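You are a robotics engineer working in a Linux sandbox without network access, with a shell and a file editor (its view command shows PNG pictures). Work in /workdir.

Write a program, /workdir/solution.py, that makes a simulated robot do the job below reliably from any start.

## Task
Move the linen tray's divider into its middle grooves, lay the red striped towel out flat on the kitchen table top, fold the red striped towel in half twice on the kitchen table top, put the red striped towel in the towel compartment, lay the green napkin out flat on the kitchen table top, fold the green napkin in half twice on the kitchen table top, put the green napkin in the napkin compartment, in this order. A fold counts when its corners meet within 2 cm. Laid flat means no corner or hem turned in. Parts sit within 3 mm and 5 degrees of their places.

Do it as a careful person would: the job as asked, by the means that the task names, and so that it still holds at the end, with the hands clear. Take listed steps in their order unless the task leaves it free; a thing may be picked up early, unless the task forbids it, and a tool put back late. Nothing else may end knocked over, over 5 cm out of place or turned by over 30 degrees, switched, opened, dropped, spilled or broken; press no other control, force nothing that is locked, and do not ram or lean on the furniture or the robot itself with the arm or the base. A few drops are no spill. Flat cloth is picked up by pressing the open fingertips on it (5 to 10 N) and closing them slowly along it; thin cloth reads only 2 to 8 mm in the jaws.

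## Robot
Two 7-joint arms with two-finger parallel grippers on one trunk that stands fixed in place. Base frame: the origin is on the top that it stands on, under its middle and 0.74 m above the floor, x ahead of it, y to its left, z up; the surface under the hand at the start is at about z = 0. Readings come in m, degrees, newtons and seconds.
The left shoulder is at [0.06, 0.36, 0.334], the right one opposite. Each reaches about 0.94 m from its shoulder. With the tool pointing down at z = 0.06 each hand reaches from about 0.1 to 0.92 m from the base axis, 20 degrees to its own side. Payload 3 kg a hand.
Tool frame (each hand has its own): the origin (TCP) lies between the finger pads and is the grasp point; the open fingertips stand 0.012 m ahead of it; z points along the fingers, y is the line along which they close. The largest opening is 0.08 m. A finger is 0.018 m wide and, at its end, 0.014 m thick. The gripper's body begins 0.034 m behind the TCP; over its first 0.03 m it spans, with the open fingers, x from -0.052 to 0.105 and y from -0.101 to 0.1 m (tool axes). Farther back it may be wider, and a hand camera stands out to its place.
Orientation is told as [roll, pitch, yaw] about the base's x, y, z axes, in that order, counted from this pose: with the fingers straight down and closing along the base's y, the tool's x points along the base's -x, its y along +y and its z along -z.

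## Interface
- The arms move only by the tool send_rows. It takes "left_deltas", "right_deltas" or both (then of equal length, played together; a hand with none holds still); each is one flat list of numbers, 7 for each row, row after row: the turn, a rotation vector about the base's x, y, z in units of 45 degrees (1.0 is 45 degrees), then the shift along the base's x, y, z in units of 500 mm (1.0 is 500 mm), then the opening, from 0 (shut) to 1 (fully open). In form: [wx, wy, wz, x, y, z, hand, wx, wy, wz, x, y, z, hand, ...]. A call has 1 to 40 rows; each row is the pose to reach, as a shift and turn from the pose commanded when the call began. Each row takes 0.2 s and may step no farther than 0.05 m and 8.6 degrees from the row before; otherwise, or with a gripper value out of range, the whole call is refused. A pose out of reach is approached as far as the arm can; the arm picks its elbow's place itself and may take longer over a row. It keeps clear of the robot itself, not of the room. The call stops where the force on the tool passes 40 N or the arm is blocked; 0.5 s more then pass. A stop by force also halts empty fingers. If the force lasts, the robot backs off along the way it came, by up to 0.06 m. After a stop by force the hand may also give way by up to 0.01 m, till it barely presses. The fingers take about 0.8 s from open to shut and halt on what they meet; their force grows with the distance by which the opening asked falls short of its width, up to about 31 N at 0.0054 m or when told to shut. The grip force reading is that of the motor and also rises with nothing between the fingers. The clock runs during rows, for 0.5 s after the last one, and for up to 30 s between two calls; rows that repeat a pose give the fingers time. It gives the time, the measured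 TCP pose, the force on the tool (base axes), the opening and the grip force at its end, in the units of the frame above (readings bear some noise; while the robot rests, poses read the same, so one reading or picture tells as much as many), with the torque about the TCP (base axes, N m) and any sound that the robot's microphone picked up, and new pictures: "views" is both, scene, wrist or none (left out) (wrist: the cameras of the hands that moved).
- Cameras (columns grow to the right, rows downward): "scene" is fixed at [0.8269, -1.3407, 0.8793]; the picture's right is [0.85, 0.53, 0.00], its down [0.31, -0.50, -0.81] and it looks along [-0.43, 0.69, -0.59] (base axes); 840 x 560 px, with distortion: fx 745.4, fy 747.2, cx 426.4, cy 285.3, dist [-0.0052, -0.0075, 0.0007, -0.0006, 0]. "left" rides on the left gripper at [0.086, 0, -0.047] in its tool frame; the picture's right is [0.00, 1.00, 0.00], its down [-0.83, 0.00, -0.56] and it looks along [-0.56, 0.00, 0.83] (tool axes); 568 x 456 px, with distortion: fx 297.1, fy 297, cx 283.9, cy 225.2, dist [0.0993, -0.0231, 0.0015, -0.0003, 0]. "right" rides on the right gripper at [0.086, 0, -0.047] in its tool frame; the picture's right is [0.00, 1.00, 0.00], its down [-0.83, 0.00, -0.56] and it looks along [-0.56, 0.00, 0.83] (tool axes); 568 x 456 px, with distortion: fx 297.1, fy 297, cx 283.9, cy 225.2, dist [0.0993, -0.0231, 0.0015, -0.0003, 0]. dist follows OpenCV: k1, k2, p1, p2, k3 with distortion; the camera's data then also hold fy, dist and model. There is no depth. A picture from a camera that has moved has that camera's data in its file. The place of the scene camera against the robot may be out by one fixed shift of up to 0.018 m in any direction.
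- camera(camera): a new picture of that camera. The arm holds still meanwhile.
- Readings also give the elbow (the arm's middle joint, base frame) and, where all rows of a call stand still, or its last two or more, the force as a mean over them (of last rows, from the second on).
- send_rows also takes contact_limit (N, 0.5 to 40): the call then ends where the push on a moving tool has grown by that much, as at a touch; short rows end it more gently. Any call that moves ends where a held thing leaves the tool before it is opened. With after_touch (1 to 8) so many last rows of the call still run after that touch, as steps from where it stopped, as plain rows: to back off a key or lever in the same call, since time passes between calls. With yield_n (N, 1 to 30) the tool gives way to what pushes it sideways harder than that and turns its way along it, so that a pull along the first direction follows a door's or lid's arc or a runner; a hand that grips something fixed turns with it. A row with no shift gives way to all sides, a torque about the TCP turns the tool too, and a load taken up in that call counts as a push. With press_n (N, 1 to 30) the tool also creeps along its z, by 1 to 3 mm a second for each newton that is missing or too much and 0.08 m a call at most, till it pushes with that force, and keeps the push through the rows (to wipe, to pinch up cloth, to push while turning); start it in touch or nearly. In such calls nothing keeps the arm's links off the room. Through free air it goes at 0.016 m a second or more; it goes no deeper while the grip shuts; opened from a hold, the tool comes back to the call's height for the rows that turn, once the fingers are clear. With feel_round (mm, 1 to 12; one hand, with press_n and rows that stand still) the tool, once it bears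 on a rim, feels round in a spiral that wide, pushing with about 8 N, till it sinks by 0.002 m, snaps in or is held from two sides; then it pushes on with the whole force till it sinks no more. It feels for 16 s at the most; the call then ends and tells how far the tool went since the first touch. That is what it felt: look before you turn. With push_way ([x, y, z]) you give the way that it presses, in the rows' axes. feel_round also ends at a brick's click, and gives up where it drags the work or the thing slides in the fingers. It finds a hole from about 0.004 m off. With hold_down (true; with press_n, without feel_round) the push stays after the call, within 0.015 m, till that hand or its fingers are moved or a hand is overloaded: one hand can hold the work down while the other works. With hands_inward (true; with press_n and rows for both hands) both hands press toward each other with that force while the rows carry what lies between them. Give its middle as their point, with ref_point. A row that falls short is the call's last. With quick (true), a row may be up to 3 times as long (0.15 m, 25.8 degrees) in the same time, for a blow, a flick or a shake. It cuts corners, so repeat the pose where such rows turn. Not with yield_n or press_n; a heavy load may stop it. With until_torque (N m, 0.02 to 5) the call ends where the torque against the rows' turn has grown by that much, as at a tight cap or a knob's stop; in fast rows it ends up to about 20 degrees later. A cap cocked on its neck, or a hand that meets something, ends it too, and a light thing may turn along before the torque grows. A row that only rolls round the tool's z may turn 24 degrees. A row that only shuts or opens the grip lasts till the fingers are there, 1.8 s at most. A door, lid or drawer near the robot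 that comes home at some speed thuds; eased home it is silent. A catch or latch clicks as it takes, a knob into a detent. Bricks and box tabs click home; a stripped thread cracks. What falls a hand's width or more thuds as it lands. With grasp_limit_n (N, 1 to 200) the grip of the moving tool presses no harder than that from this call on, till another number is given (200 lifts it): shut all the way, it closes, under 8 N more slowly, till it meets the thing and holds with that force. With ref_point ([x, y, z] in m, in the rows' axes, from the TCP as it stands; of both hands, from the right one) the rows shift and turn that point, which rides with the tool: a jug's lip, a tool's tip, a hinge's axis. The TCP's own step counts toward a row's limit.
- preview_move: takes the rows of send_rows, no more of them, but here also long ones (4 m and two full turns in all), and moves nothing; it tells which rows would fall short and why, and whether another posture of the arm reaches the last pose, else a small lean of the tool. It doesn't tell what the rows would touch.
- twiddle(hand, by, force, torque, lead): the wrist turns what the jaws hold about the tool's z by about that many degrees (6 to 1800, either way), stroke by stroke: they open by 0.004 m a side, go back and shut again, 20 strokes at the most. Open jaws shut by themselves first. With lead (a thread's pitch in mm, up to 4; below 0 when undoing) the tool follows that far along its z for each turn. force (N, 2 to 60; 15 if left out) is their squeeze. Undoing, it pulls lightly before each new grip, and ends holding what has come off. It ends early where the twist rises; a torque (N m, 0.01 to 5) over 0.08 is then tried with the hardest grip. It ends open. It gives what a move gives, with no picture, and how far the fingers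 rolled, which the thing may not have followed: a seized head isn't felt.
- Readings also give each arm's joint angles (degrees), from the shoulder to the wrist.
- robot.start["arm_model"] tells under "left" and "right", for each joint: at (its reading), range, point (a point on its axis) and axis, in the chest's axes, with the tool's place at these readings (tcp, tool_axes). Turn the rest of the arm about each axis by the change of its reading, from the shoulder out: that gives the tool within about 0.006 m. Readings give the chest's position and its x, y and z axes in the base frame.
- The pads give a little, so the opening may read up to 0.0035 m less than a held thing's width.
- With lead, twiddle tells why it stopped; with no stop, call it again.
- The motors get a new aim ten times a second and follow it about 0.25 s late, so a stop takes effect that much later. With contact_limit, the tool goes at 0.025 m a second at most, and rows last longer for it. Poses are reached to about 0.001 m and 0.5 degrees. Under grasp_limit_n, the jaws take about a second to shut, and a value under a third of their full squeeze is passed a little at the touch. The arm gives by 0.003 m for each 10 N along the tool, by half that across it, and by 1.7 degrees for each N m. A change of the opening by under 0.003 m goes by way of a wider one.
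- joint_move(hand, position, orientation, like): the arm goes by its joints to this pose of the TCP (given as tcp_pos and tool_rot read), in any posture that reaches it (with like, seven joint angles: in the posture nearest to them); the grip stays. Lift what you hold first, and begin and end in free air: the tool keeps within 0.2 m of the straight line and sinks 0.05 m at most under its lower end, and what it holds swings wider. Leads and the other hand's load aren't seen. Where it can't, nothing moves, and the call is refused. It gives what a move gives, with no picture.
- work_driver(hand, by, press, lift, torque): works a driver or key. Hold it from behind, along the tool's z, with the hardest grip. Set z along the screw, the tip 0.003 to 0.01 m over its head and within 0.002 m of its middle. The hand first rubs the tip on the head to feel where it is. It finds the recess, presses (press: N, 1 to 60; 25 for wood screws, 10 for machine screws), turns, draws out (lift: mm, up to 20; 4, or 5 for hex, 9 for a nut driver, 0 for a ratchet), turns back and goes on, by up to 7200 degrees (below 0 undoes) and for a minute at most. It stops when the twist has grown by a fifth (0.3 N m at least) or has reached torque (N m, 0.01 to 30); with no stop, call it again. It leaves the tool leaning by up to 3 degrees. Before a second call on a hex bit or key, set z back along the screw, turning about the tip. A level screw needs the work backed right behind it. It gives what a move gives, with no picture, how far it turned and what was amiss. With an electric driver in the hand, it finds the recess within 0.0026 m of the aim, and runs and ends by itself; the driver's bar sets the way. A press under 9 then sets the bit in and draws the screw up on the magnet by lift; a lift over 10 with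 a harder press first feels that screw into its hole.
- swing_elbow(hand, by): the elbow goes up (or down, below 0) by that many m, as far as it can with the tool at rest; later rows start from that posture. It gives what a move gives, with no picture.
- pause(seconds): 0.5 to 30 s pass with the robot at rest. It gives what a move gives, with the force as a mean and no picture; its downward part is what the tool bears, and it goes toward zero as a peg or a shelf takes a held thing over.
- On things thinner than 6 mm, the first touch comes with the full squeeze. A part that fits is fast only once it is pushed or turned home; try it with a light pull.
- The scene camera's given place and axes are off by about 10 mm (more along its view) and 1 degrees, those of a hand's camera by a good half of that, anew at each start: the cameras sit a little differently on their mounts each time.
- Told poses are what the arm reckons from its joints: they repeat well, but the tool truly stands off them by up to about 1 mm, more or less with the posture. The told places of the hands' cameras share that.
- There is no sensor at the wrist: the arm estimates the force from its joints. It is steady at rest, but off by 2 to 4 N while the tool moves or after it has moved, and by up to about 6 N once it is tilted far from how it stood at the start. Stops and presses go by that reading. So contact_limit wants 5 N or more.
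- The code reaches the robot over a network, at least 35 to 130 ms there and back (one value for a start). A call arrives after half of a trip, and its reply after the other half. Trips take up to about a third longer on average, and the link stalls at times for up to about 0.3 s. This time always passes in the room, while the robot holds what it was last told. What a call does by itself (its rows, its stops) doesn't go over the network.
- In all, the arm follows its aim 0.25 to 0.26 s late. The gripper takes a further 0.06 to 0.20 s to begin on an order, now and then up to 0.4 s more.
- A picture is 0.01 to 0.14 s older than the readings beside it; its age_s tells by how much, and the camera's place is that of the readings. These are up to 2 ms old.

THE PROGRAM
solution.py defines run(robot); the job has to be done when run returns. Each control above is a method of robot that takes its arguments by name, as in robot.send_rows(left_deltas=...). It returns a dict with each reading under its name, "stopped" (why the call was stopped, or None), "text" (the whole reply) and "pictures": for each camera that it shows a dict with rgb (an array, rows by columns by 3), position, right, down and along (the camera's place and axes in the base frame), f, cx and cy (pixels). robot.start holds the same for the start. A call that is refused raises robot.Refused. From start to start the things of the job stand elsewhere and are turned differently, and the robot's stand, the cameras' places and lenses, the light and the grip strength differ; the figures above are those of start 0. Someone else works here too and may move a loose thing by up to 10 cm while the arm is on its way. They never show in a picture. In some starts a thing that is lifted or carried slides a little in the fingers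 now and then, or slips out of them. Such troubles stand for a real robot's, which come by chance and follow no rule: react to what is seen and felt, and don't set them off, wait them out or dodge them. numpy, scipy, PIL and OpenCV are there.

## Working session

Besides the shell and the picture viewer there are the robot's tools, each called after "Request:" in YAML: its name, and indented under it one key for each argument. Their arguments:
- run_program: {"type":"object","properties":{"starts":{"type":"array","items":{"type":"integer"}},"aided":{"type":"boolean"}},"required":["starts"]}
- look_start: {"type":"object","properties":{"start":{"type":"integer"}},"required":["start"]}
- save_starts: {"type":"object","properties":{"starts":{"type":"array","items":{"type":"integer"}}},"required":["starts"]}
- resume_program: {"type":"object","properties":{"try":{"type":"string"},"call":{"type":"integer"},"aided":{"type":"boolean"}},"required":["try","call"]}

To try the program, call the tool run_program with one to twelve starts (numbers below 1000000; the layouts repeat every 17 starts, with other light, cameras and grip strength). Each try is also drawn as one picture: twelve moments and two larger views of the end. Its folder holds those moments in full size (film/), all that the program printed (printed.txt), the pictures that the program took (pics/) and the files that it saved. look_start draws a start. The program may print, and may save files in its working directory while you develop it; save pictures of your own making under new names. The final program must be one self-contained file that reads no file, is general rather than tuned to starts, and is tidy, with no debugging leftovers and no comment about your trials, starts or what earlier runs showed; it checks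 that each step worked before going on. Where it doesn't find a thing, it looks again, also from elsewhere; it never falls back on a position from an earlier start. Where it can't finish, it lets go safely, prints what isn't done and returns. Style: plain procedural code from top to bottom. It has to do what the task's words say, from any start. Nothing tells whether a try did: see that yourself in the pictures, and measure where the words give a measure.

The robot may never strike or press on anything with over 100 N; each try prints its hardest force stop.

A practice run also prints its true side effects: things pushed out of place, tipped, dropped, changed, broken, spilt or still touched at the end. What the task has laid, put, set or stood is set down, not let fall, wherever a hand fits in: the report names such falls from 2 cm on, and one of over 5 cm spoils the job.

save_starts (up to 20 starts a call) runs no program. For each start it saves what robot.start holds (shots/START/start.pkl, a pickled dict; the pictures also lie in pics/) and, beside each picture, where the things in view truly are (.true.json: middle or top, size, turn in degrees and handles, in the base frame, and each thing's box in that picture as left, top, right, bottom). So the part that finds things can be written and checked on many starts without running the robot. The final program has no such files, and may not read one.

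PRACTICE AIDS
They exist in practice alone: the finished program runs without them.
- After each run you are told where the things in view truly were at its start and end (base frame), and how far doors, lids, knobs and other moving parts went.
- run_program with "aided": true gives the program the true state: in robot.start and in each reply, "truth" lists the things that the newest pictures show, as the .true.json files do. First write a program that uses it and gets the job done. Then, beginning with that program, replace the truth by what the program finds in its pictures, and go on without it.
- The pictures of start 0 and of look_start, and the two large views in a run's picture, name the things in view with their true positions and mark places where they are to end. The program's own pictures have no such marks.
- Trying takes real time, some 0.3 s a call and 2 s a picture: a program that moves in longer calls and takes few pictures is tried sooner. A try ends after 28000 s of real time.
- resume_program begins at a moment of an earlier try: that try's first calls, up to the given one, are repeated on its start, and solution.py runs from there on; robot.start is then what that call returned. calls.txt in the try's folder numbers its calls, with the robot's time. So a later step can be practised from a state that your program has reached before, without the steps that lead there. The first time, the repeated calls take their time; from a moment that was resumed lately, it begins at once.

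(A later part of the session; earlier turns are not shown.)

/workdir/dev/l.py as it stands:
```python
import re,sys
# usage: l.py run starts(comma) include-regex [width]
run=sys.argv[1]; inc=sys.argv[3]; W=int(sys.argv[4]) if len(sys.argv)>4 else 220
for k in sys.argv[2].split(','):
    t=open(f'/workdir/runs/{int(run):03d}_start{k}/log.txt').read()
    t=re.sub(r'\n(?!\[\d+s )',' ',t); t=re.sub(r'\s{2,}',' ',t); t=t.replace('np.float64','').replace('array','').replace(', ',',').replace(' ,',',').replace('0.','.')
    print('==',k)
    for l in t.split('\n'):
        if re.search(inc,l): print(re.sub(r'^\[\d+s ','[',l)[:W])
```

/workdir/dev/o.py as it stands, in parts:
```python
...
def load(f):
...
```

```bash
cd /workdir/dev && R=../runs/014_start; python3 o.py b 4 390 ${R}2/s032* ${R}6/s041* ${R}8/s049* ${R}10/s033* ${R}1/s033* ${R}7/s029* ${R}11/s029* ${R}7/s070* ${R}6/s047* ${R}8/s054* ${R}7/s035* ${R}11/s034*; python3 l.py 14 2,6,8,10,1,7,11 'FOLD hung' 400 | sed 's/F\[[^]]*\] //g; s/ q\[[^]]*\]//g'
```

```text
== 2
[24.6 c125] FOLD hung L [.579,.112,.249] [0,0,179] w.0025 g38 R [.294,.11,.248] [24,0,0] w.0025 g27 [[.589,.113,.037],[.287,.1,.034],[.282,.137,.044],[.585,.114,.045]]
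== 6
[33.5 c171] FOLD hung L [.58,.112,.249] [0,0,-179] w.0025 g31 R [.296,.11,.248] [24,0,0] w.0025 g36 [[.592,.124,.035],[.292,.155,.05],[.284,.102,.035],[.587,.117,.043]]
[384.7 c201] FOLD hung L [.376,.348,.193] [-11,0,-89] w.0022 g36 R [.375,.161,.189] [11,0,90] w.0039 g36 [[.383,.154,.039],[.375,.181,.048],[.345,.138,.064],[.382,.147,.064]]
== 8
[424.2 c216] FOLD hung L [.58,.112,.249] [0,0,-179] w.0024 g26 R [.299,.11,.25] [24,0,0] w.0024 g23 [[.587,.117,.038],[.288,.101,.038],[.286,.135,.044],[.593,.12,.036]]
[476.6 c240] FOLD hung L [.375,.348,.192] [-11,0,-90] w.0021 g34 R [.375,.161,.19] [11,0,90] w.0038 g34 [[.366,.143,.069],[.346,.139,.067],[.358,.177,.021],[.363,.153,.062]]
== 10
[221.3 c127] FOLD hung L [.579,.111,.248] [0,0,-179] w.0026 g21 R [.295,.11,.249] [25,0,0] w.0026 g28 [[.593,.117,.035],[.284,.15,.045],[.278,.104,.037],[.579,.123,.039]]
[279.1 c157] FOLD hung L [.375,.343,.194] [-11,-1,-90] w.002 g30 R [.375,.16,.194] [11,-1,89] w.015 g27 [[.499,.342,.001],[.339,.281,.001],[.359,.126,.065],[.372,.159,.044]]
[612.5 c319] FOLD hung L [.579,.111,.249] [0,0,179] w.0026 g24 R [.295,.109,.248] [24,0,0] w.0024 g32 [[.605,.121,.04],[.314,.155,.045],[.257,.101,.077],[.56,.121,.044]]
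== 1
[272.0 c131] FOLD hung L [.579,.11,.197] [0,0,180] w.0021 g42 R [.284,.108,.196] [24,0,0] w.0018 g41 [[.278,.093,.038],[.592,.103,.048],[.589,.114,.037],[.277,.148,.044]]
== 7
[209.5 c109] FOLD hung L [.578,.111,.196] [0,0,179] w.0021 g30 R [.283,.109,.195] [25,0,0] w.0021 g19 [[.278,.096,.04],[.594,.098,.041],[.593,.106,.035],[.279,.136,.051]]
[264.1 c138] FOLD hung L [.369,.289,.199] [-11,-5,-89] w.0025 g28 R [.368,.16,.194] [12,-4,89] w.0034 g41 [[.36,.127,.067],[.386,.145,.054],[.381,.142,.053],[.369,.152,.056]]
[557.7 c295] FOLD hung L [.578,.11,.249] [0,0,179] w.0023 g41 R [.294,.109,.248] [24,0,0] w.0025 g37 [[.594,.108,.037],[.29,.105,.035],[.278,.134,.046],[.578,.098,.051]]
[678.5 c351] FOLD hung L [.373,.343,.192] [-11,-1,-89] w.0019 g41 R [.373,.159,.189] [11,-1,89] w.0038 g15 [[.377,.142,.03],[.352,.12,.09],[.345,.155,.042],[.376,.157,.039]]
== 11
[213.6 c110] FOLD hung L [.579,.11,.197] [0,0,-179] w.002 g18 R [.289,.109,.196] [24,0,0] w.002 g27 [[.274,.096,.038],[.588,.113,.04],[.591,.114,.038],[.284,.127,.045]]
[268.1 c136] FOLD hung L [.37,.286,.199] [-11,-5,-89] w.0017 g39 R [.37,.16,.199] [12,-5,89] w.0034 g40 [[.344,.127,.063],[.375,.157,.043],[.374,.158,.041],[.359,.157,.048]]
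```

View /workdir/tmp/m.jpg

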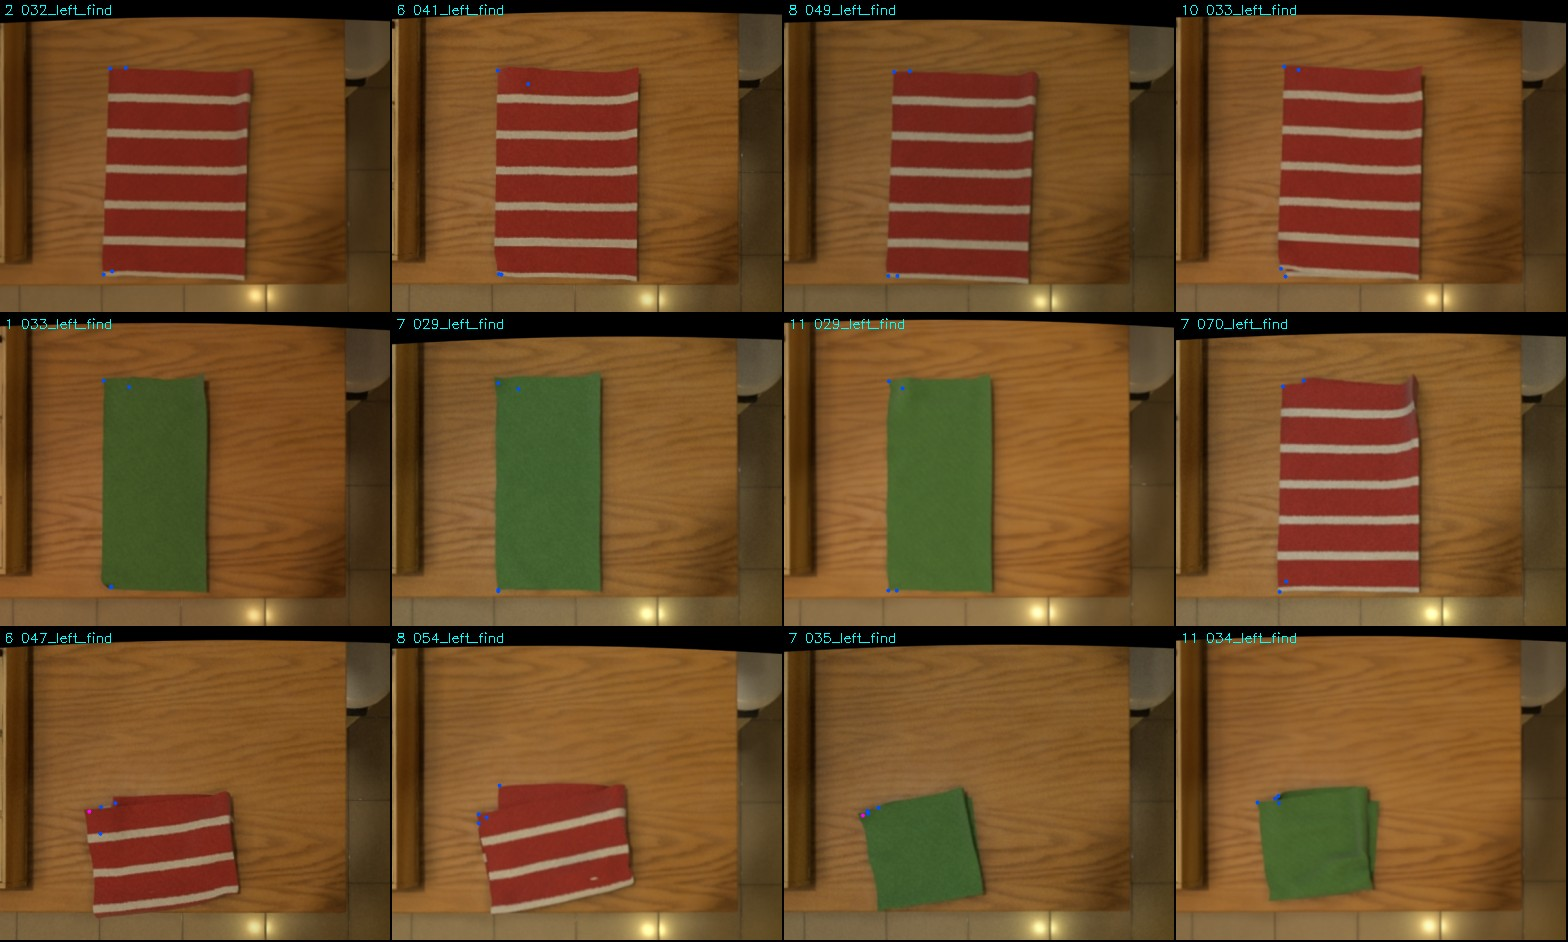

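```bash
cd /workdir/dev && R=../runs/014_start; ls ${R}6 | sed -n '/s039/,/s047/p' | tr '\n' ' '; python3 - <<'E'
from o import *
for k,n in((2,32),(6,41),(8,49),(10,33),(1,33),(7,29),(11,29),(6,47),(8,54),(7,35),(11,34)):
    d=load(glob.glob(f'/workdir/runs/014_start{k}/s{n:03d}*')[0]); print(k,n,[t['top_z'] for t in d['truth'] if 'own_corners' in t and t['centre'][1]>0],end='; ')
E
python3 o.py raw 3 520 ${R}6/s040* ${R}6/s042* ${R}6/s043* ${R}6/s044* ${R}6/s045* ${R}6/s046*; python3 l.py 14 6,8,7,11,1,10,2 'TWO' 200
```

```text
s039_left_hover.pkl s040_left_hung.pkl s041_left_find.pkl s042_right_hover.pkl s043_left_hover.pkl s044_right_two.pkl s045_right_two.pkl s046_left_hung.pkl s047_left_find.pkl 2 32 [0.019]; 6 41 [0.018]; 8 49 [0.019]; 10 33 [0.028]; 1 33 [0.026]; 7 29 [0.018]; 11 29 [0.016]; 6 47 [0.035]; 8 54 [0.03]; 7 35 [0.02]; 11 34 [0.021]; == 6
[362.9 c188] TWO .05 8 6 .0025 [[.584,.164,.004],[.308,.205,.001],[.302,.15,.001],[.567,.155,.012]]
[374.4 c195] TWO .08 10 8 .0039 [[.564,.155,.004],[.322,.198,.001],[.324,.143,.003],[.542,.146,.012]]
== 8
[458.4 c233] TWO .08 10 8 .0038 [[.547,.143,.001],[.333,.144,.003],[.304,.177,.001],[.55,.156,.001]]
== 7
[236.3 c125] TWO .05 8 6 .0025 [[.3,.146,.019],[.574,.146,.001],[.575,.148,.001],[.303,.178,.001]]
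[252.0 c132] TWO .08 10 8 .0036 [[.329,.131,.017],[.548,.136,.001],[.551,.138,.001],[.322,.165,.001]]
[595.5 c313] TWO .05 8 6 .0021 [[.547,.124,.001],[.309,.149,.004],[.28,.188,.003],[.571,.159,.001]]
[613.8 c321] TWO .08 10 8 .0027 [[.509,.116,.001],[.34,.135,.002],[.305,.171,.003],[.547,.148,.001]]
[631.0 c329] TWO .06 20 6 .0029 [[.54,.123,.003],[.331,.134,.004],[.298,.174,.003],[.565,.156,.001]]
[649.4 c337] TWO .08 20 8 .0027 [[.533,.121,.002],[.352,.126,.004],[.316,.162,.003],[.557,.152,.001]]
[66.0 c344] TWO .065 12 7 .0124 [[.551,.126,.003],[.34,.133,.003],[.31,.165,.002],[.57,.158,.001]]
== 11
[249.0 c128] TWO .06 20 6 .0034 [[.312,.135,.006],[.569,.144,.002],[.569,.155,.001],[.305,.159,.012]]
== 1
[299.9 c147] TWO .05 8 6 .0021 [[.296,.143,.008],[.569,.155,.015],[.58,.162,.001],[.289,.192,.001]]
[327.6 c155] TWO .08 10 8 .0023 [[.328,.118,.007],[.548,.142,.015],[.561,.149,.001],[.311,.168,.001]]
[341.8 c163] TWO .06 20 6 .0021 [[.318,.123,.007],[.53,.145,.015],[.568,.159,.004],[.307,.172,.001]]
[361.6 c171] TWO .08 20 8 .003 [[.335,.112,.007],[.528,.147,.015],[.554,.157,.003],[.316,.163,.001]]
[378.4 c178] TWO .065 12 7 .0023 [[.329,.109,.008],[.535,.152,.015],[.558,.164,.003],[.307,.166,.001]]
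== 10
[257.3 c144] TWO .06 20 6 .0026 [[.587,.166,.001],[.285,.184,.001],[.301,.15,.002],[.564,.154,.001]]
[268.3 c151] TWO .08 20 8 .0152 [[.571,.159,.001],[.312,.171,.001],[.327,.141,.002],[.559,.152,.001]]
[649.2 c336] TWO .06 20 6 .0024 [[.598,.195,.001],[.323,.171,.001],[.285,.164,.003],[.543,.158,.001]]
== 2
[272.7 c142] TWO .08 10 8 .004 [[.546,.142,.001],[.326,.145,.003],[.292,.181,.001],[.543,.155,.003]]
```

View /workdir/tmp/m.jpg

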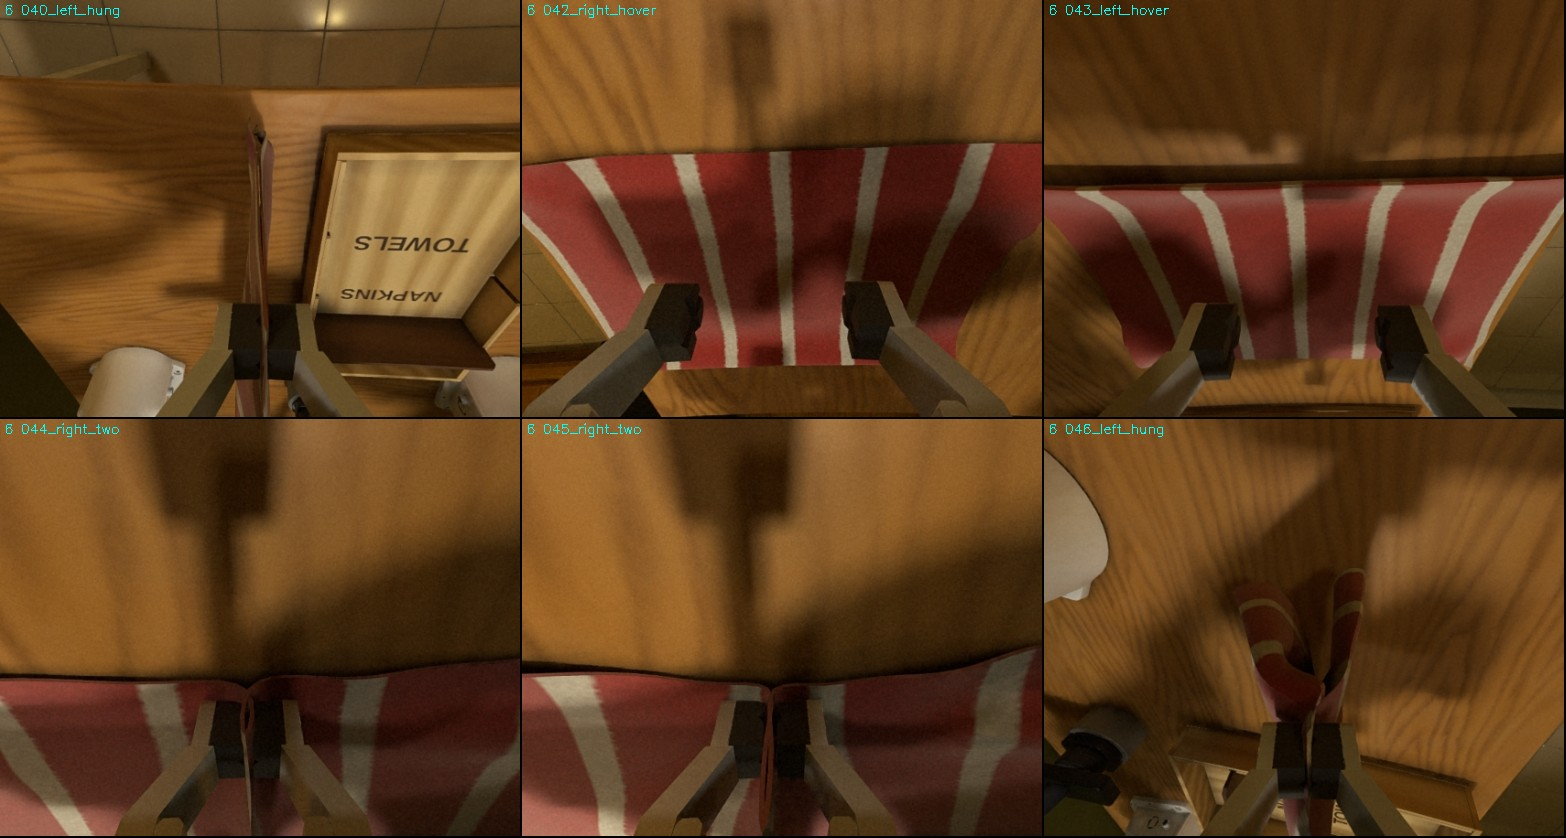

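```bash
cd /workdir; ls; wc -l src/*.py; cat src/a_motion.py
```

```text
__pycache__
build.sh
dev
pics
runs
shots
solution.py
src
start0
tmp
  256 src/a_motion.py
  281 src/b_vision.py
  133 src/c_room.py
  314 src/d_hands.py
  351 src/e_spread.py
  227 src/f_fold.py
   74 src/z_dev.py
 1636 total
"""Set the linen tray's divider, then lay out, fold twice and put away the towel and the napkin.

Lengths are in metres and angles in degrees, in the robot's base frame.
"""
import cv2
import numpy as np
from scipy.optimize import least_squares
from scipy.spatial.transform import Rotation

HANDS = ('left', 'right')
OTHER = {'left': 'right', 'right': 'left'}
SIDE = {'left': 1, 'right': -1}
SHOULDER = {'left': np.array([0.06, 0.36]), 'right': np.array([0.06, -0.36])}
SHOULDER_Z = 0.334
FINGERS_DOWN = np.diag([-1.0, 1.0, -1.0])
CAMERA_IN_TOOL = np.array([0.086, 0.0, -0.047])
CAMERA_SLANT = 34
BODY = np.array([(x, y, -0.034) for x in (-0.052, 0, 0.052) for y in np.linspace(-0.101, 0.101, 9)]
                + [(x, y, -0.034) for x in (0.08, 0.105) for y in (-0.035, 0, 0.035)])
WIDE = 0.08
UP = np.array([0.0, 0.0, 1.0])

S = {}  # the robot, its latest readings and what has been measured in the room


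class Trouble(Exception):
    """A step did not work."""


# ---------------------------------------------------------------- geometry

def unit(v):
    return np.asarray(v, float) / max(np.linalg.norm(v), 1e-9)


def gap(a, b):
    return float(np.linalg.norm(np.asarray(a, float) - b))


def heading(v):
    return float(np.degrees(np.arctan2(v[1], v[0])))


def toward(degrees):
    return np.array([np.cos(np.radians(degrees)), np.sin(np.radians(degrees))])


def across(v):
    return np.array([-v[1], v[0]])


def wrap(angle, period=360):
    return (angle + period / 2) % period - period / 2


def at(xy, z):
    return np.array([xy[0], xy[1], z], float)


def leaning(direction, degrees):
    """The lean that swings the fingers from straight down toward a direction."""
    return -across(toward(direction)) * np.radians(degrees)


def tool_axes(yaw, lean):
    turn = Rotation.from_rotvec([lean[0], lean[1], 0]) * Rotation.from_euler('z', yaw, degrees=True)
    return turn.as_matrix() @ FINGERS_DOWN


def bearing(hand, p):
    return heading(np.asarray(p[:2]) - SHOULDER[hand])


def radius(hand, p):
    return gap(p[:2], SHOULDER[hand])


def reaches(hand, p, lean):
    """Whether the wrist is neither too far from the shoulder nor too near."""
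    fingers = tool_axes(0, lean)[:, 2]
    wrist = p - 0.21 * fingers
    s = fingers[:2] @ toward(bearing(hand, wrist))
    out, up = radius(hand, wrist) - 0.088 * np.sqrt(1 - s * s), wrist[2] - 0.088 * s - SHOULDER_Z
    return np.hypot(out, up) <= 0.685 and out >= np.interp(p[2], [0.02, 0.15, 0.3], [0.198, 0.255, 0.28])


def headroom(p, yaw, lean):
    """How far the gripper's body stays over the table, the tray's rim and the divider."""
    body = p + BODY @ tool_axes(yaw, lean).T
    along = (body[:, :2] - S['tray']['middle']) @ S['tray']['along']
    under = np.where(over_tray(body, 0.006), np.where(np.abs(along) < 0.055, DIVIDER_TOP, TRAY_RIM), 0)
    return float(np.min(body[:, 2] - under))


def least_lean(hand, p, yaw):
    """The least lean with which the arm reaches a place and the gripper's body clears the tray."""
    leans = (leaning(bearing(hand, p), degrees) for degrees in sorted(range(-44, 86, 2), key=abs))
    lean = next((lean for lean in leans if reaches(hand, p, lean)), np.zeros(2))
    if p[2] > 0.08:
        return lean
    leans = (lean + leaning(-90 if p[1] > S['tray']['middle'][1] else 90, degrees) for degrees in range(0, 33, 2))
    return max(leans, key=lambda lean: min(headroom(p, yaw, lean), 0.005))


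def easy_yaw(hand, p, yaw, period=360):
    """The equivalent yaw nearest to the middle of the wrist's range."""
    middle = bearing(hand, p) - 45 * SIDE[hand]
    return middle + wrap(yaw - middle, period)


# ---------------------------------------------------------------- motion

def call(control, **arguments):
    try:
        reply = getattr(S['robot'], control)(**arguments)
    except S['robot'].Refused as refusal:
        raise Trouble(f'{control} was refused: {refusal}')
    S['now'].update({k: v for k, v in reply.items() if k != 'pictures'})
    dev_call(reply)
    return reply


def tcp(hand):
    return np.array(S['now'][hand + '_tcp_pos'], float)


def axes(hand):
    return Rotation.from_euler('xyz', S['now'][hand + '_tool_rot'], degrees=True).as_matrix() @ FINGERS_DOWN


def jaws(hand):
    return S['now'][hand + '_gripper_width']


def squeeze(hand):
    return S['now'][hand + '_grasp_force']


def holding(hand):
    return S['aim'][hand][2] == 0 and jaws(hand) > 0.0004


def read_aim(hand, near_yaw, opening):
    """Take the measured orientation as the commanded one."""
    lean = Rotation.align_vectors([axes(hand)[:, 2]], [-UP])[0]
    yaw = heading((lean.inv().as_matrix() @ axes(hand) @ FINGERS_DOWN)[:, 0])
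    S['aim'][hand] = (near_yaw + wrap(yaw - near_yaw), lean.as_rotvec()[:2], opening)


def way(p=None, yaw=None, opening=None, lean=None):
    """A waypoint. What is left out stays as it is; with a new place, the lean is that needed to reach it."""
    return p, yaw, lean, opening


def viewpoint(camera, yaw, slant):
    """The waypoint that puts a hand's camera at a place, looking so far up from straight down."""
    lean = leaning(yaw, slant - CAMERA_SLANT)
    return way(np.array(camera, float) - tool_axes(yaw, lean) @ CAMERA_IN_TOOL, yaw, WIDE, lean)


def here(hand, opening=None):
    yaw, lean, aimed = S['aim'][hand]
    return tcp(hand), yaw, lean, aimed if opening is None else opening


def between(a, b, share):
    return tuple(x + share * (y - x) for x, y in zip(a, b))


def turn_between(a, b):
    return np.degrees(Rotation.from_matrix(tool_axes(*a[1:3]) @ tool_axes(*b[1:3]).T).magnitude())


def plan(ways, step, ease):
    """Rows through the waypoints of one hand or both. With ease, they start and end gently over so many rows."""
    nodes = {}
    for hand, points in ways.items():
        nodes[hand] = [here(hand)]
        for p, yaw, lean, opening in points:
            if p is not None:
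                p = np.array(p, float)
                lean = least_lean(hand, p, nodes[hand][-1][1] if yaw is None else yaw) if lean is None else np.array(lean, float)
            nodes[hand].append(tuple(old if new is None else new for old, new in zip(nodes[hand][-1], (p, yaw, lean, opening))))
    legs = []
    for k in range(len(points)):
        rows = 1e-3
        for path in nodes.values():
            parts = [between(path[k], path[k + 1], share) for share in np.linspace(0, 1, 7)]
            turn = 6 * max(turn_between(a, b) for a, b in zip(parts, parts[1:]))
            rows = max(rows, gap(path[k][0], path[k + 1][0]) / step, turn / 8.0)
        legs.append(rows if ease else np.ceil(rows))
    ends = np.r_[0, np.cumsum(legs)]
    count = int(np.ceil(ends[-1] + ease))
    pace = np.minimum(np.minimum(np.arange(count), np.arange(count)[::-1]) + 0.5, max(ease, 0.5))
    places = np.interp(np.cumsum(pace) / pace.sum() * ends[-1], ends, np.arange(len(ends)))
    leg = np.minimum(places.astype(int), len(legs) - 1)
    return {hand: [between(path[k], path[k + 1], s - k) for k, s in zip(leg, places)] for hand, path in nodes.items()}


def deltas(hand, rows):
    flat = []
    for p, yaw, lean, opening in rows:
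        turn = Rotation.from_matrix(tool_axes(yaw, lean) @ axes(hand).T).as_rotvec(degrees=True)
        flat += [*(turn / 45), *((p - tcp(hand)) / 0.5), np.clip(opening / WIDE, 0, 1)]
    return [float(x) for x in flat]


def play(rows, **options):
    """Send rows; returns why they ended early, or None."""
    for first in range(0, len(next(iter(rows.values()))), 40):
        part = {hand: rows[hand][first:first + 40] for hand in rows}
        reply = call('send_rows', **{hand + '_deltas': deltas(hand, part[hand]) for hand in part}, **options)
        why = reply['stopped'] or ('out of reach' if 'out of reach' in reply['text'] else None)
        for hand in part:
            S['aim'][hand] = part[hand][-1][1:]
            if why:
                row = min(part[hand], key=lambda r: gap(r[0], tcp(hand)) + 0.1 * np.linalg.norm(tool_axes(*r[1:3]) - axes(hand)))
                read_aim(hand, row[1], row[3])
        if why:
            log('   !!', why[:110], [l for l in reply['text'].split('\n') if 'out of reach' in l], *[st(h) for h in rows])
            return why
    return None


def raise_elbow(hand, beyond=0):
    if abs(S['now'][hand + '_joint angles'][2]) >= beyond:
        try:
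            call('swing_elbow', hand=hand, by=0.3)
        except Trouble:
            pass
        log('elbow', st(hand))


def move(step=0.045, ease=0, **ways):
    """Take one hand or both through their waypoints, given as left=[...] and right=[...]."""
    rows = plan(ways, step, ease)
    why = play(rows)
    if why == 'out of reach':
        for hand in rows:
            raise_elbow(hand, 10)
        done = min(range(len(rows[hand])), key=lambda k: sum(gap(rows[h][k][0], tcp(h)) + 0.002 * turn_between(rows[h][k], here(h)) for h in rows))
        why = play(plan({h: rows[h][done:][::-3][::-1] for h in rows}, step, 0))
    if why and ('left the tool' in why or any(gap(rows[h][-1][0], tcp(h)) > 0.012 for h in rows)):
        raise Trouble(why)


def go(hand, *points, **options):
    move(**{hand: points}, **options)


def grip(hands, opening):
    return play({hand: [here(hand, opening)] for hand in hands})


def rest(seconds):
    call('pause', seconds=seconds)
```

```bash
cd /workdir; cat src/d_hands.py
```

```text
# ---------------------------------------------------------------- looking about

PARKED = {'left': way((0.46, 0.64, 0.30), -60, WIDE), 'right': way((0.48, -0.48, 0.30), 0, WIDE)}
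BESIDE_BENCH = way((0.45, -0.15, 0.28), 90, WIDE)  # where the right hand waits between steps


def away_from_shoulder(hand, least):
    return SHOULDER[hand] + max(least, radius(hand, tcp(hand))) * toward(bearing(hand, tcp(hand)))


def rise(hands, z):
    if any(tcp(hand)[2] < z - 0.01 for hand in hands):
        move(**{hand: [way(at(away_from_shoulder(hand, 0.36), max(z, tcp(hand)[2])))] for hand in hands})


def station(**places):
    """Send the named hands to their waypoints and park the other, keeping over whatever is on the table."""
    ways = {hand: [places.get(hand, PARKED[hand])] for hand in HANDS}
    ways = {hand: w for hand, w in ways.items() if gap(w[0][0], tcp(hand)) > 0.003 or abs(w[0][1] - S['aim'][hand][0]) > 1}
    if ways:
        rise(ways, 0.16)
        move(**ways)
    for hand in ways:
        raise_elbow(hand, 35)


def view_of(hand, spot, height=0.40):
    r, direction = radius(hand, spot), bearing(hand, spot)
    out = np.clip(r + 0.06, 0.38, 0.58)
    return viewpoint(at(SHOULDER[hand] + out * toward(direction), height), direction, max(0, heading([height, r + 0.06 - out])))


def box_round(p, half):
    return p[0] - half, p[0] + half, p[1] - half, p[1] + half


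def bench():
    """The middle of the free table top that both hands reach."""
    return np.array([S['table']['front'] - 0.17, S['table']['left'] - 0.22])


def look_at(cloth, spot, tag):
    if gap(spot, bench()) < 0.13:
        hand, spot = 'left', bench()
        station(left=viewpoint(at(bench() + [0.085, -0.015], 0.46), 0, 0), right=BESIDE_BENCH)
    else:
        hand = 'left' if spot[1] > -0.25 else 'right'
        station(**{hand: view_of(hand, spot, 0.44 if hand == 'left' else 0.38)})
    return see_cloth(picture(hand, tag), cloth, box_round(spot, 0.33))


def find(cloth, tag='find'):
    """The cloth's outline as seen from above, wherever it lies on the table."""
    places = [(0.36, -0.68), bench(), (0.1, -0.7), (0.36, -0.35), S['tray']['middle'], (0.22, 0.1)]
    for spot in S['last seen'][cloth] + places:
        for _ in range(3):
            shape = look_at(cloth, spot, tag)
            if shape is None or shape['area'] < 0.004:
                break
            if not shape['cut'] or gap(shape['middle'], spot) < 0.03:
                S['last seen'][cloth] = [shape['middle']]
                return shape
            spot = shape['middle']
    raise Trouble(f'the {cloth} is nowhere to be seen')


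def survey():
    """Calibrate the hand cameras on the table's grain and measure the table."""
    views = {'left': [((0.42, 0.33, 0.40), -45, 0), ((0.42, 0.20, 0.26), 45, 20), ((0.45, 0.42, 0.22), -135, 30)],
             'right': [((0.40, -0.50, 0.42), -30, 0), ((0.42, -0.52, 0.28), 60, 25), ((0.45, -0.35, 0.25), -90, 30)]}
    boxes = {'left': (0.15, 0.62, 0.03, 0.55), 'right': (0.12, 0.62, -0.85, -0.22)}
    pics = {hand: [] for hand in HANDS}
    for k in range(3):
        station(**{hand: viewpoint(*views[hand][k]) for hand in HANDS})
        for hand in HANDS:
            pics[hand].append(picture(hand, 'cal'))
    for hand in HANDS:
        learn_wood(pics[hand][0], boxes[hand])
        S['mount'][hand] = mount_error(pics[hand], boxes[hand])
    over_bench = remount(pics['left'][0], S['mount']['left'])
    station(left=tray_view((0.35, -0.1)), right=view_of('right', (0.33, -0.68)))
    S['table'] = {'front': table_edge(over_bench, (0.45, 0.8, 0.15, 0.4), 0),
                  'left': table_edge(over_bench, (0.25, 0.5, 0.4, 0.75), 1),
                  'right': table_edge(picture('right', 'edge'), (0.1, 0.55, -1.05, -0.7), 1)}
    log('table', S['table'], S['wood'])


# ---------------------------------------------------------------- the divider

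DIVIDER_GRIP = 0.06  # the height at which the fingers take the standing divider
GROOVE_SEARCH = [(0, 0, 0), (0, 0, -0.5), (0, 0, 0.5), (-1.2, 0, 0), (1.2, 0, 0), (0, -1.5, 0), (0, 1.5, 0), (0, 0, -1), (0, 0, 1),
                 (-2.2, 0, 0), (2.2, 0, 0), (0, -3, 0), (0, 3, 0), (0, -5, 0), (0, 5, 0), (0, 0, 0)]  # mm along, mm across, degrees


def tray_view(spot):
    return viewpoint((spot[0], spot[1] + 0.03, 0.40), -90, 3)


def find_tray():
    """Measure the tray's place; returns the picture that shows it."""
    spots = [S['tray']['middle']] if 'tray' in S else []
    for spot in spots + [(0.35, -0.1), (0.35, 0.08), (0.3, -0.17)]:
        station(left=tray_view(spot))
        pic = picture('left', 'tray')
        tray = see_tray(pic)
        if tray:
            S['tray'] = tray
            return pic
    raise Trouble('the tray is nowhere to be seen')


def lower_divider(xy, lowest, step, limit):
    """Lower the held divider; returns whether it got down without meeting anything."""
    why = play(plan({'left': [way(at(xy, lowest), lean=(0, 0))]}, step, 0), contact_limit=limit)
    log('lowered', lowest, st('left'))
    if not holding('left'):
        raise Trouble('the divider slipped out')
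    return not why or tcp('left')[2] < lowest + 0.002


def level_divider(seated):
    """Press the divider, tilted in the fingers, level on the table; returns the hand's height with the divider home."""
    spot, high = bench() - [0.05, 0.08], seated + TRAY_RIM + 0.035
    go('left', *[way(at(p, z), lean=(0, 0)) for p, z in ((tcp('left'), high), (spot, high), (spot, seated + 0.025))], step=0.03)
    lower_divider(spot, seated - 0.025, 0.004, 16)
    seated = tcp('left')[2] + TRAY_FLOOR
    go('left', way(at(spot, seated + TRAY_RIM + 0.015), lean=(0, 0)), step=0.03)
    return seated


def seat_divider(tray, aim, yaw):
    """Lift the gripped divider over the rim and lower it into the grooves at aim, trying round about if it catches."""
    seated = tcp('left')[2]
    for along, sideways, turn in GROOVE_SEARCH:
        xy = aim + MM * (along * tray['along'] + sideways * across(tray['along']))
        on_rim = seated + TRAY_RIM - TRAY_FLOOR
        go('left', way(at(tcp('left'), max(tcp('left')[2], on_rim + 0.012)), lean=(0, 0)), step=0.02)
        go('left', way(at(xy, on_rim + 0.012), yaw + turn, lean=(0, 0)), way(at(xy, on_rim + 0.006), lean=(0, 0)), step=0.02)
        if lower_divider(xy, on_rim - 0.008, 0.002, 6) and lower_divider(xy, seated - 0.001, 0.03, 14):
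            log('SEAT', along, sideways, turn, 'yes')
            return
        log('SEAT', along, sideways, turn, 'no')
        seated = level_divider(seated)
    raise Trouble('the divider would not go into its grooves')


def move_divider(tray, rough):
    yaw = heading(tray['along']) - 90
    go('left', way(in_tray(tray, rough, 0.0, 0.15), yaw, 0.04, (0, 0)))
    exact = see_divider_edge(picture('left', 'div'), tray, rough)
    if exact is None or abs(exact - rough) > 0.006:
        raise Trouble('the divider is not where it was seen')
    go('left', way(in_tray(tray, exact, 0.0, DIVIDER_GRIP), lean=(0, 0)), step=0.03, ease=2)
    grip(['left'], 0)
    log('div grip', st('left'), S['now']['left_tool_rot'], yaw)
    if jaws('left') < 0.003:
        raise Trouble('the fingers missed the divider')
    seat_divider(tray, tcp('left')[:2] - exact * tray['along'], yaw)


def set_divider():
    """Move the divider into the middle grooves and see that it stands there."""
    for attempt in range(6):
        pic = find_tray()
        rough = see_divider(pic, S['tray'])
        if rough is None:
            continue
        if attempt and abs(rough) < 0.008:
            S['half'] = read_labels(pic, S['tray'])
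            return
        tray = see_grooves(pic, S['tray']) or S['tray']
        try:
            move_divider(tray, see_divider(pic, tray) or rough)
        except Trouble as trouble:
            log('TROUBLE', trouble)
            if holding('left'):
                lower_divider(tcp('left'), DIVIDER_GRIP - 0.01, 0.03, 6)
                raise
        finally:
            grip(['left'], 0.04)
    raise Trouble('the divider is not in its middle grooves')


# ---------------------------------------------------------------- taking hold of cloth

PINCH_Z = 0.014
PINCH = 0.05  # the opening from which a single layer is pinched up


def can_press(hand, p, yaw, lean):
    """Whether the hand has the reach and the room to press at a place, with its wrist bent enough to feel the push."""
    inward = np.degrees(np.asarray(lean) @ unit(leaning(bearing(hand, p), -1)))
    bend = inward + 110 * (radius(hand, p) + 0.21 * np.sin(np.radians(inward)) - 0.355)
    return (abs(yaw - bearing(hand, p) + 45 * SIDE[hand]) < 160 and bend > 0 and reaches(hand, p, lean)
            and headroom(p, yaw, lean) > 0.004)


def level_lean(hand, p, yaw):
    """A lean that keeps both fingertips level and lets the hand press at a place; None if there is none."""
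    leans = (leaning(yaw, degrees) for degrees in sorted(range(-39, 22, 3), key=abs))
    return next((lean for lean in leans if can_press(hand, p, yaw, lean)), None)


def pinch_at(hand, edge, inward, yaw=None):
    """The waypoint for pinching a cloth at a point of its edge, closing across it; None if out of reach."""
    opening = D['opening']
    p = at(edge + inward * (opening / 2 + D['overlap']), PINCH_Z)
    if not over_table(at(edge, 0), 0.002) or over_tray(p, 0.045):
        return None
    easiest = easy_yaw(hand, p, heading(inward) + 90, 180)
    for yaw in [easiest, easy_yaw(hand, p, easiest + 180)] if yaw is None else [easy_yaw(hand, p, yaw)]:
        lean = level_lean(hand, p, yaw)
        if lean is not None:
            return way(p, yaw, opening, lean)
    return None


def above(spot, height):
    return way(spot[0] + height * UP, spot[1], spot[3], spot[2])


def still_there(hand, cloth, shape, p):
    """Whether the cloth under the hand still lies as it was seen."""
    pic = picture(hand, 'hover')
    points = grid(box_round(p, 0.07), 0.002)[::2, ::2]
    rgb, seen = redraw(pic, points)
    before, now = lookup(shape, shape['mask'], points[..., :2]), dyed(pic, cloth, *colours(rgb))
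    gone, come = morph(before, cv2.MORPH_ERODE, 5) & seen, ~morph(before, cv2.MORPH_DILATE, 10) & seen
    log('still there', now[gone].mean() if gone.any() else None, now[come].mean() if come.any() else None)
    return (not gone.any() or now[gone].mean() > 0.4) and (not come.any() or now[come].mean() < 0.3)


def approach(cloth, shape, spots):
    """Bring the open hands just over their spots, making sure on the way that the cloth has not been moved."""
    rise(spots, 0.1)
    move(**{hand: [way(at(spot[0], max(0.12, tcp(hand)[2] - 0.12)), spot[1], spot[3]), above(spot, 0.086)] for hand, spot in spots.items()})
    if not all(still_there(hand, cloth, shape, spot[0]) for hand, spot in spots.items()):
        raise Trouble(f'the {cloth} has been moved')
    move(step=0.03, **{hand: [above(spot, 0.022)] for hand, spot in spots.items()})


def squeeze_fully(hand):
    """Shut the jaws afresh if they do not hold with their full force."""
    for _ in range(2):
        if holding(hand) and squeeze(hand) < 15:
            play({hand: [here(hand, jaws(hand) + 0.003), here(hand, 0), here(hand, 0)]})
            log('RESHUT', st(hand))


def touch_down(spots):
    """Lower the fingertips until they barely touch the cloth."""
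    ways = {}
    for hand, spot in spots.items():
        upward = np.abs(tool_axes(*spot[1:3])[2])
        ways[hand] = [above(spot, 0.009 * upward[0] + (spot[3] / 2 + 0.007) * upward[1] + 0.0005)]
    play(plan(ways, 0.006, 2))


def press_shut(spots, force=8, rows=6, slide=0.0, tilt=0.0):
    """Press the open fingertips on the cloth and close them along it, shifting by slide and leaning by tilt meanwhile."""
    if len(spots) > 1 and not D['both']:
        for hand in spots: press_shut({hand: spots[hand]}, force, rows, slide, tilt)
        return
    touch_down(spots)
    for _ in range(3):
        closing = {}
        for hand, spot in spots.items():
            p, yaw, lean, _ = here(hand)
            left = min(jaws(hand) / spot[3], 1)
            shares = left * np.array([0, 0, *np.linspace(0, 1, rows + 1), 1])
            closing[hand] = [(p + share * slide, yaw, lean + share * tilt, (left - share) * spot[3]) for share in shares]
        if not play(closing, press_n=force):
            break
    grip(spots, 0)
    for hand in spots:
        squeeze_fully(hand)
        log('PINCH', 'ok' if holding(hand) else 'MISS', st(hand))


def pinch(cloth, shape, **spots):
    """Pinch the cloth up at a spot for each named hand. The hands stay down."""
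    approach(cloth, shape, spots)
    press_shut(spots)
    return all(holding(hand) for hand in spots)


def lift_off(hands, height):
    """Raise the hands, keeping their lean where the reach allows it."""
    ups = {hand: (tcp(hand) + height * UP, S['aim'][hand][1]) for hand in hands}
    move(step=0.02, **{hand: [way(p, lean=lean if reaches(hand, p, lean) else None)] for hand, (p, lean) in ups.items()})


def let_go(hands, opening=PINCH):
    play({hand: [here(hand, opening)] * 2 for hand in hands})
    lift_off(hands, 0.05)


def pull_taut(least, most):
    """Draw the left hand away from the right until the cloth between them is taut; returns a span just short of that."""
    direction = unit(tcp('left') - tcp('right'))
    go('left', way(tcp('right') + least * direction, lean=S['aim']['left'][1]), step=0.02)
    before = np.array(S['now']['right_contact_force'])
    log('taut from', least, st('left'), st('right'))
    for limit in (6, 7, 8):
        why = play(plan({'left': [way(tcp('right') + most * direction, lean=S['aim']['left'][1])]}, 0.02, 0), contact_limit=limit)
        pull = (np.array(S['now']['right_contact_force']) - before) @ direction
        log('TAUT', gap(tcp('left'), tcp('right')), pull, st('left'), st('right'))
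        if not why or pull > 1.5:
            break
    if not (holding('left') and holding('right')):
        raise Trouble('the cloth slipped out')
    return gap(tcp('left'), tcp('right')) - 0.006
```

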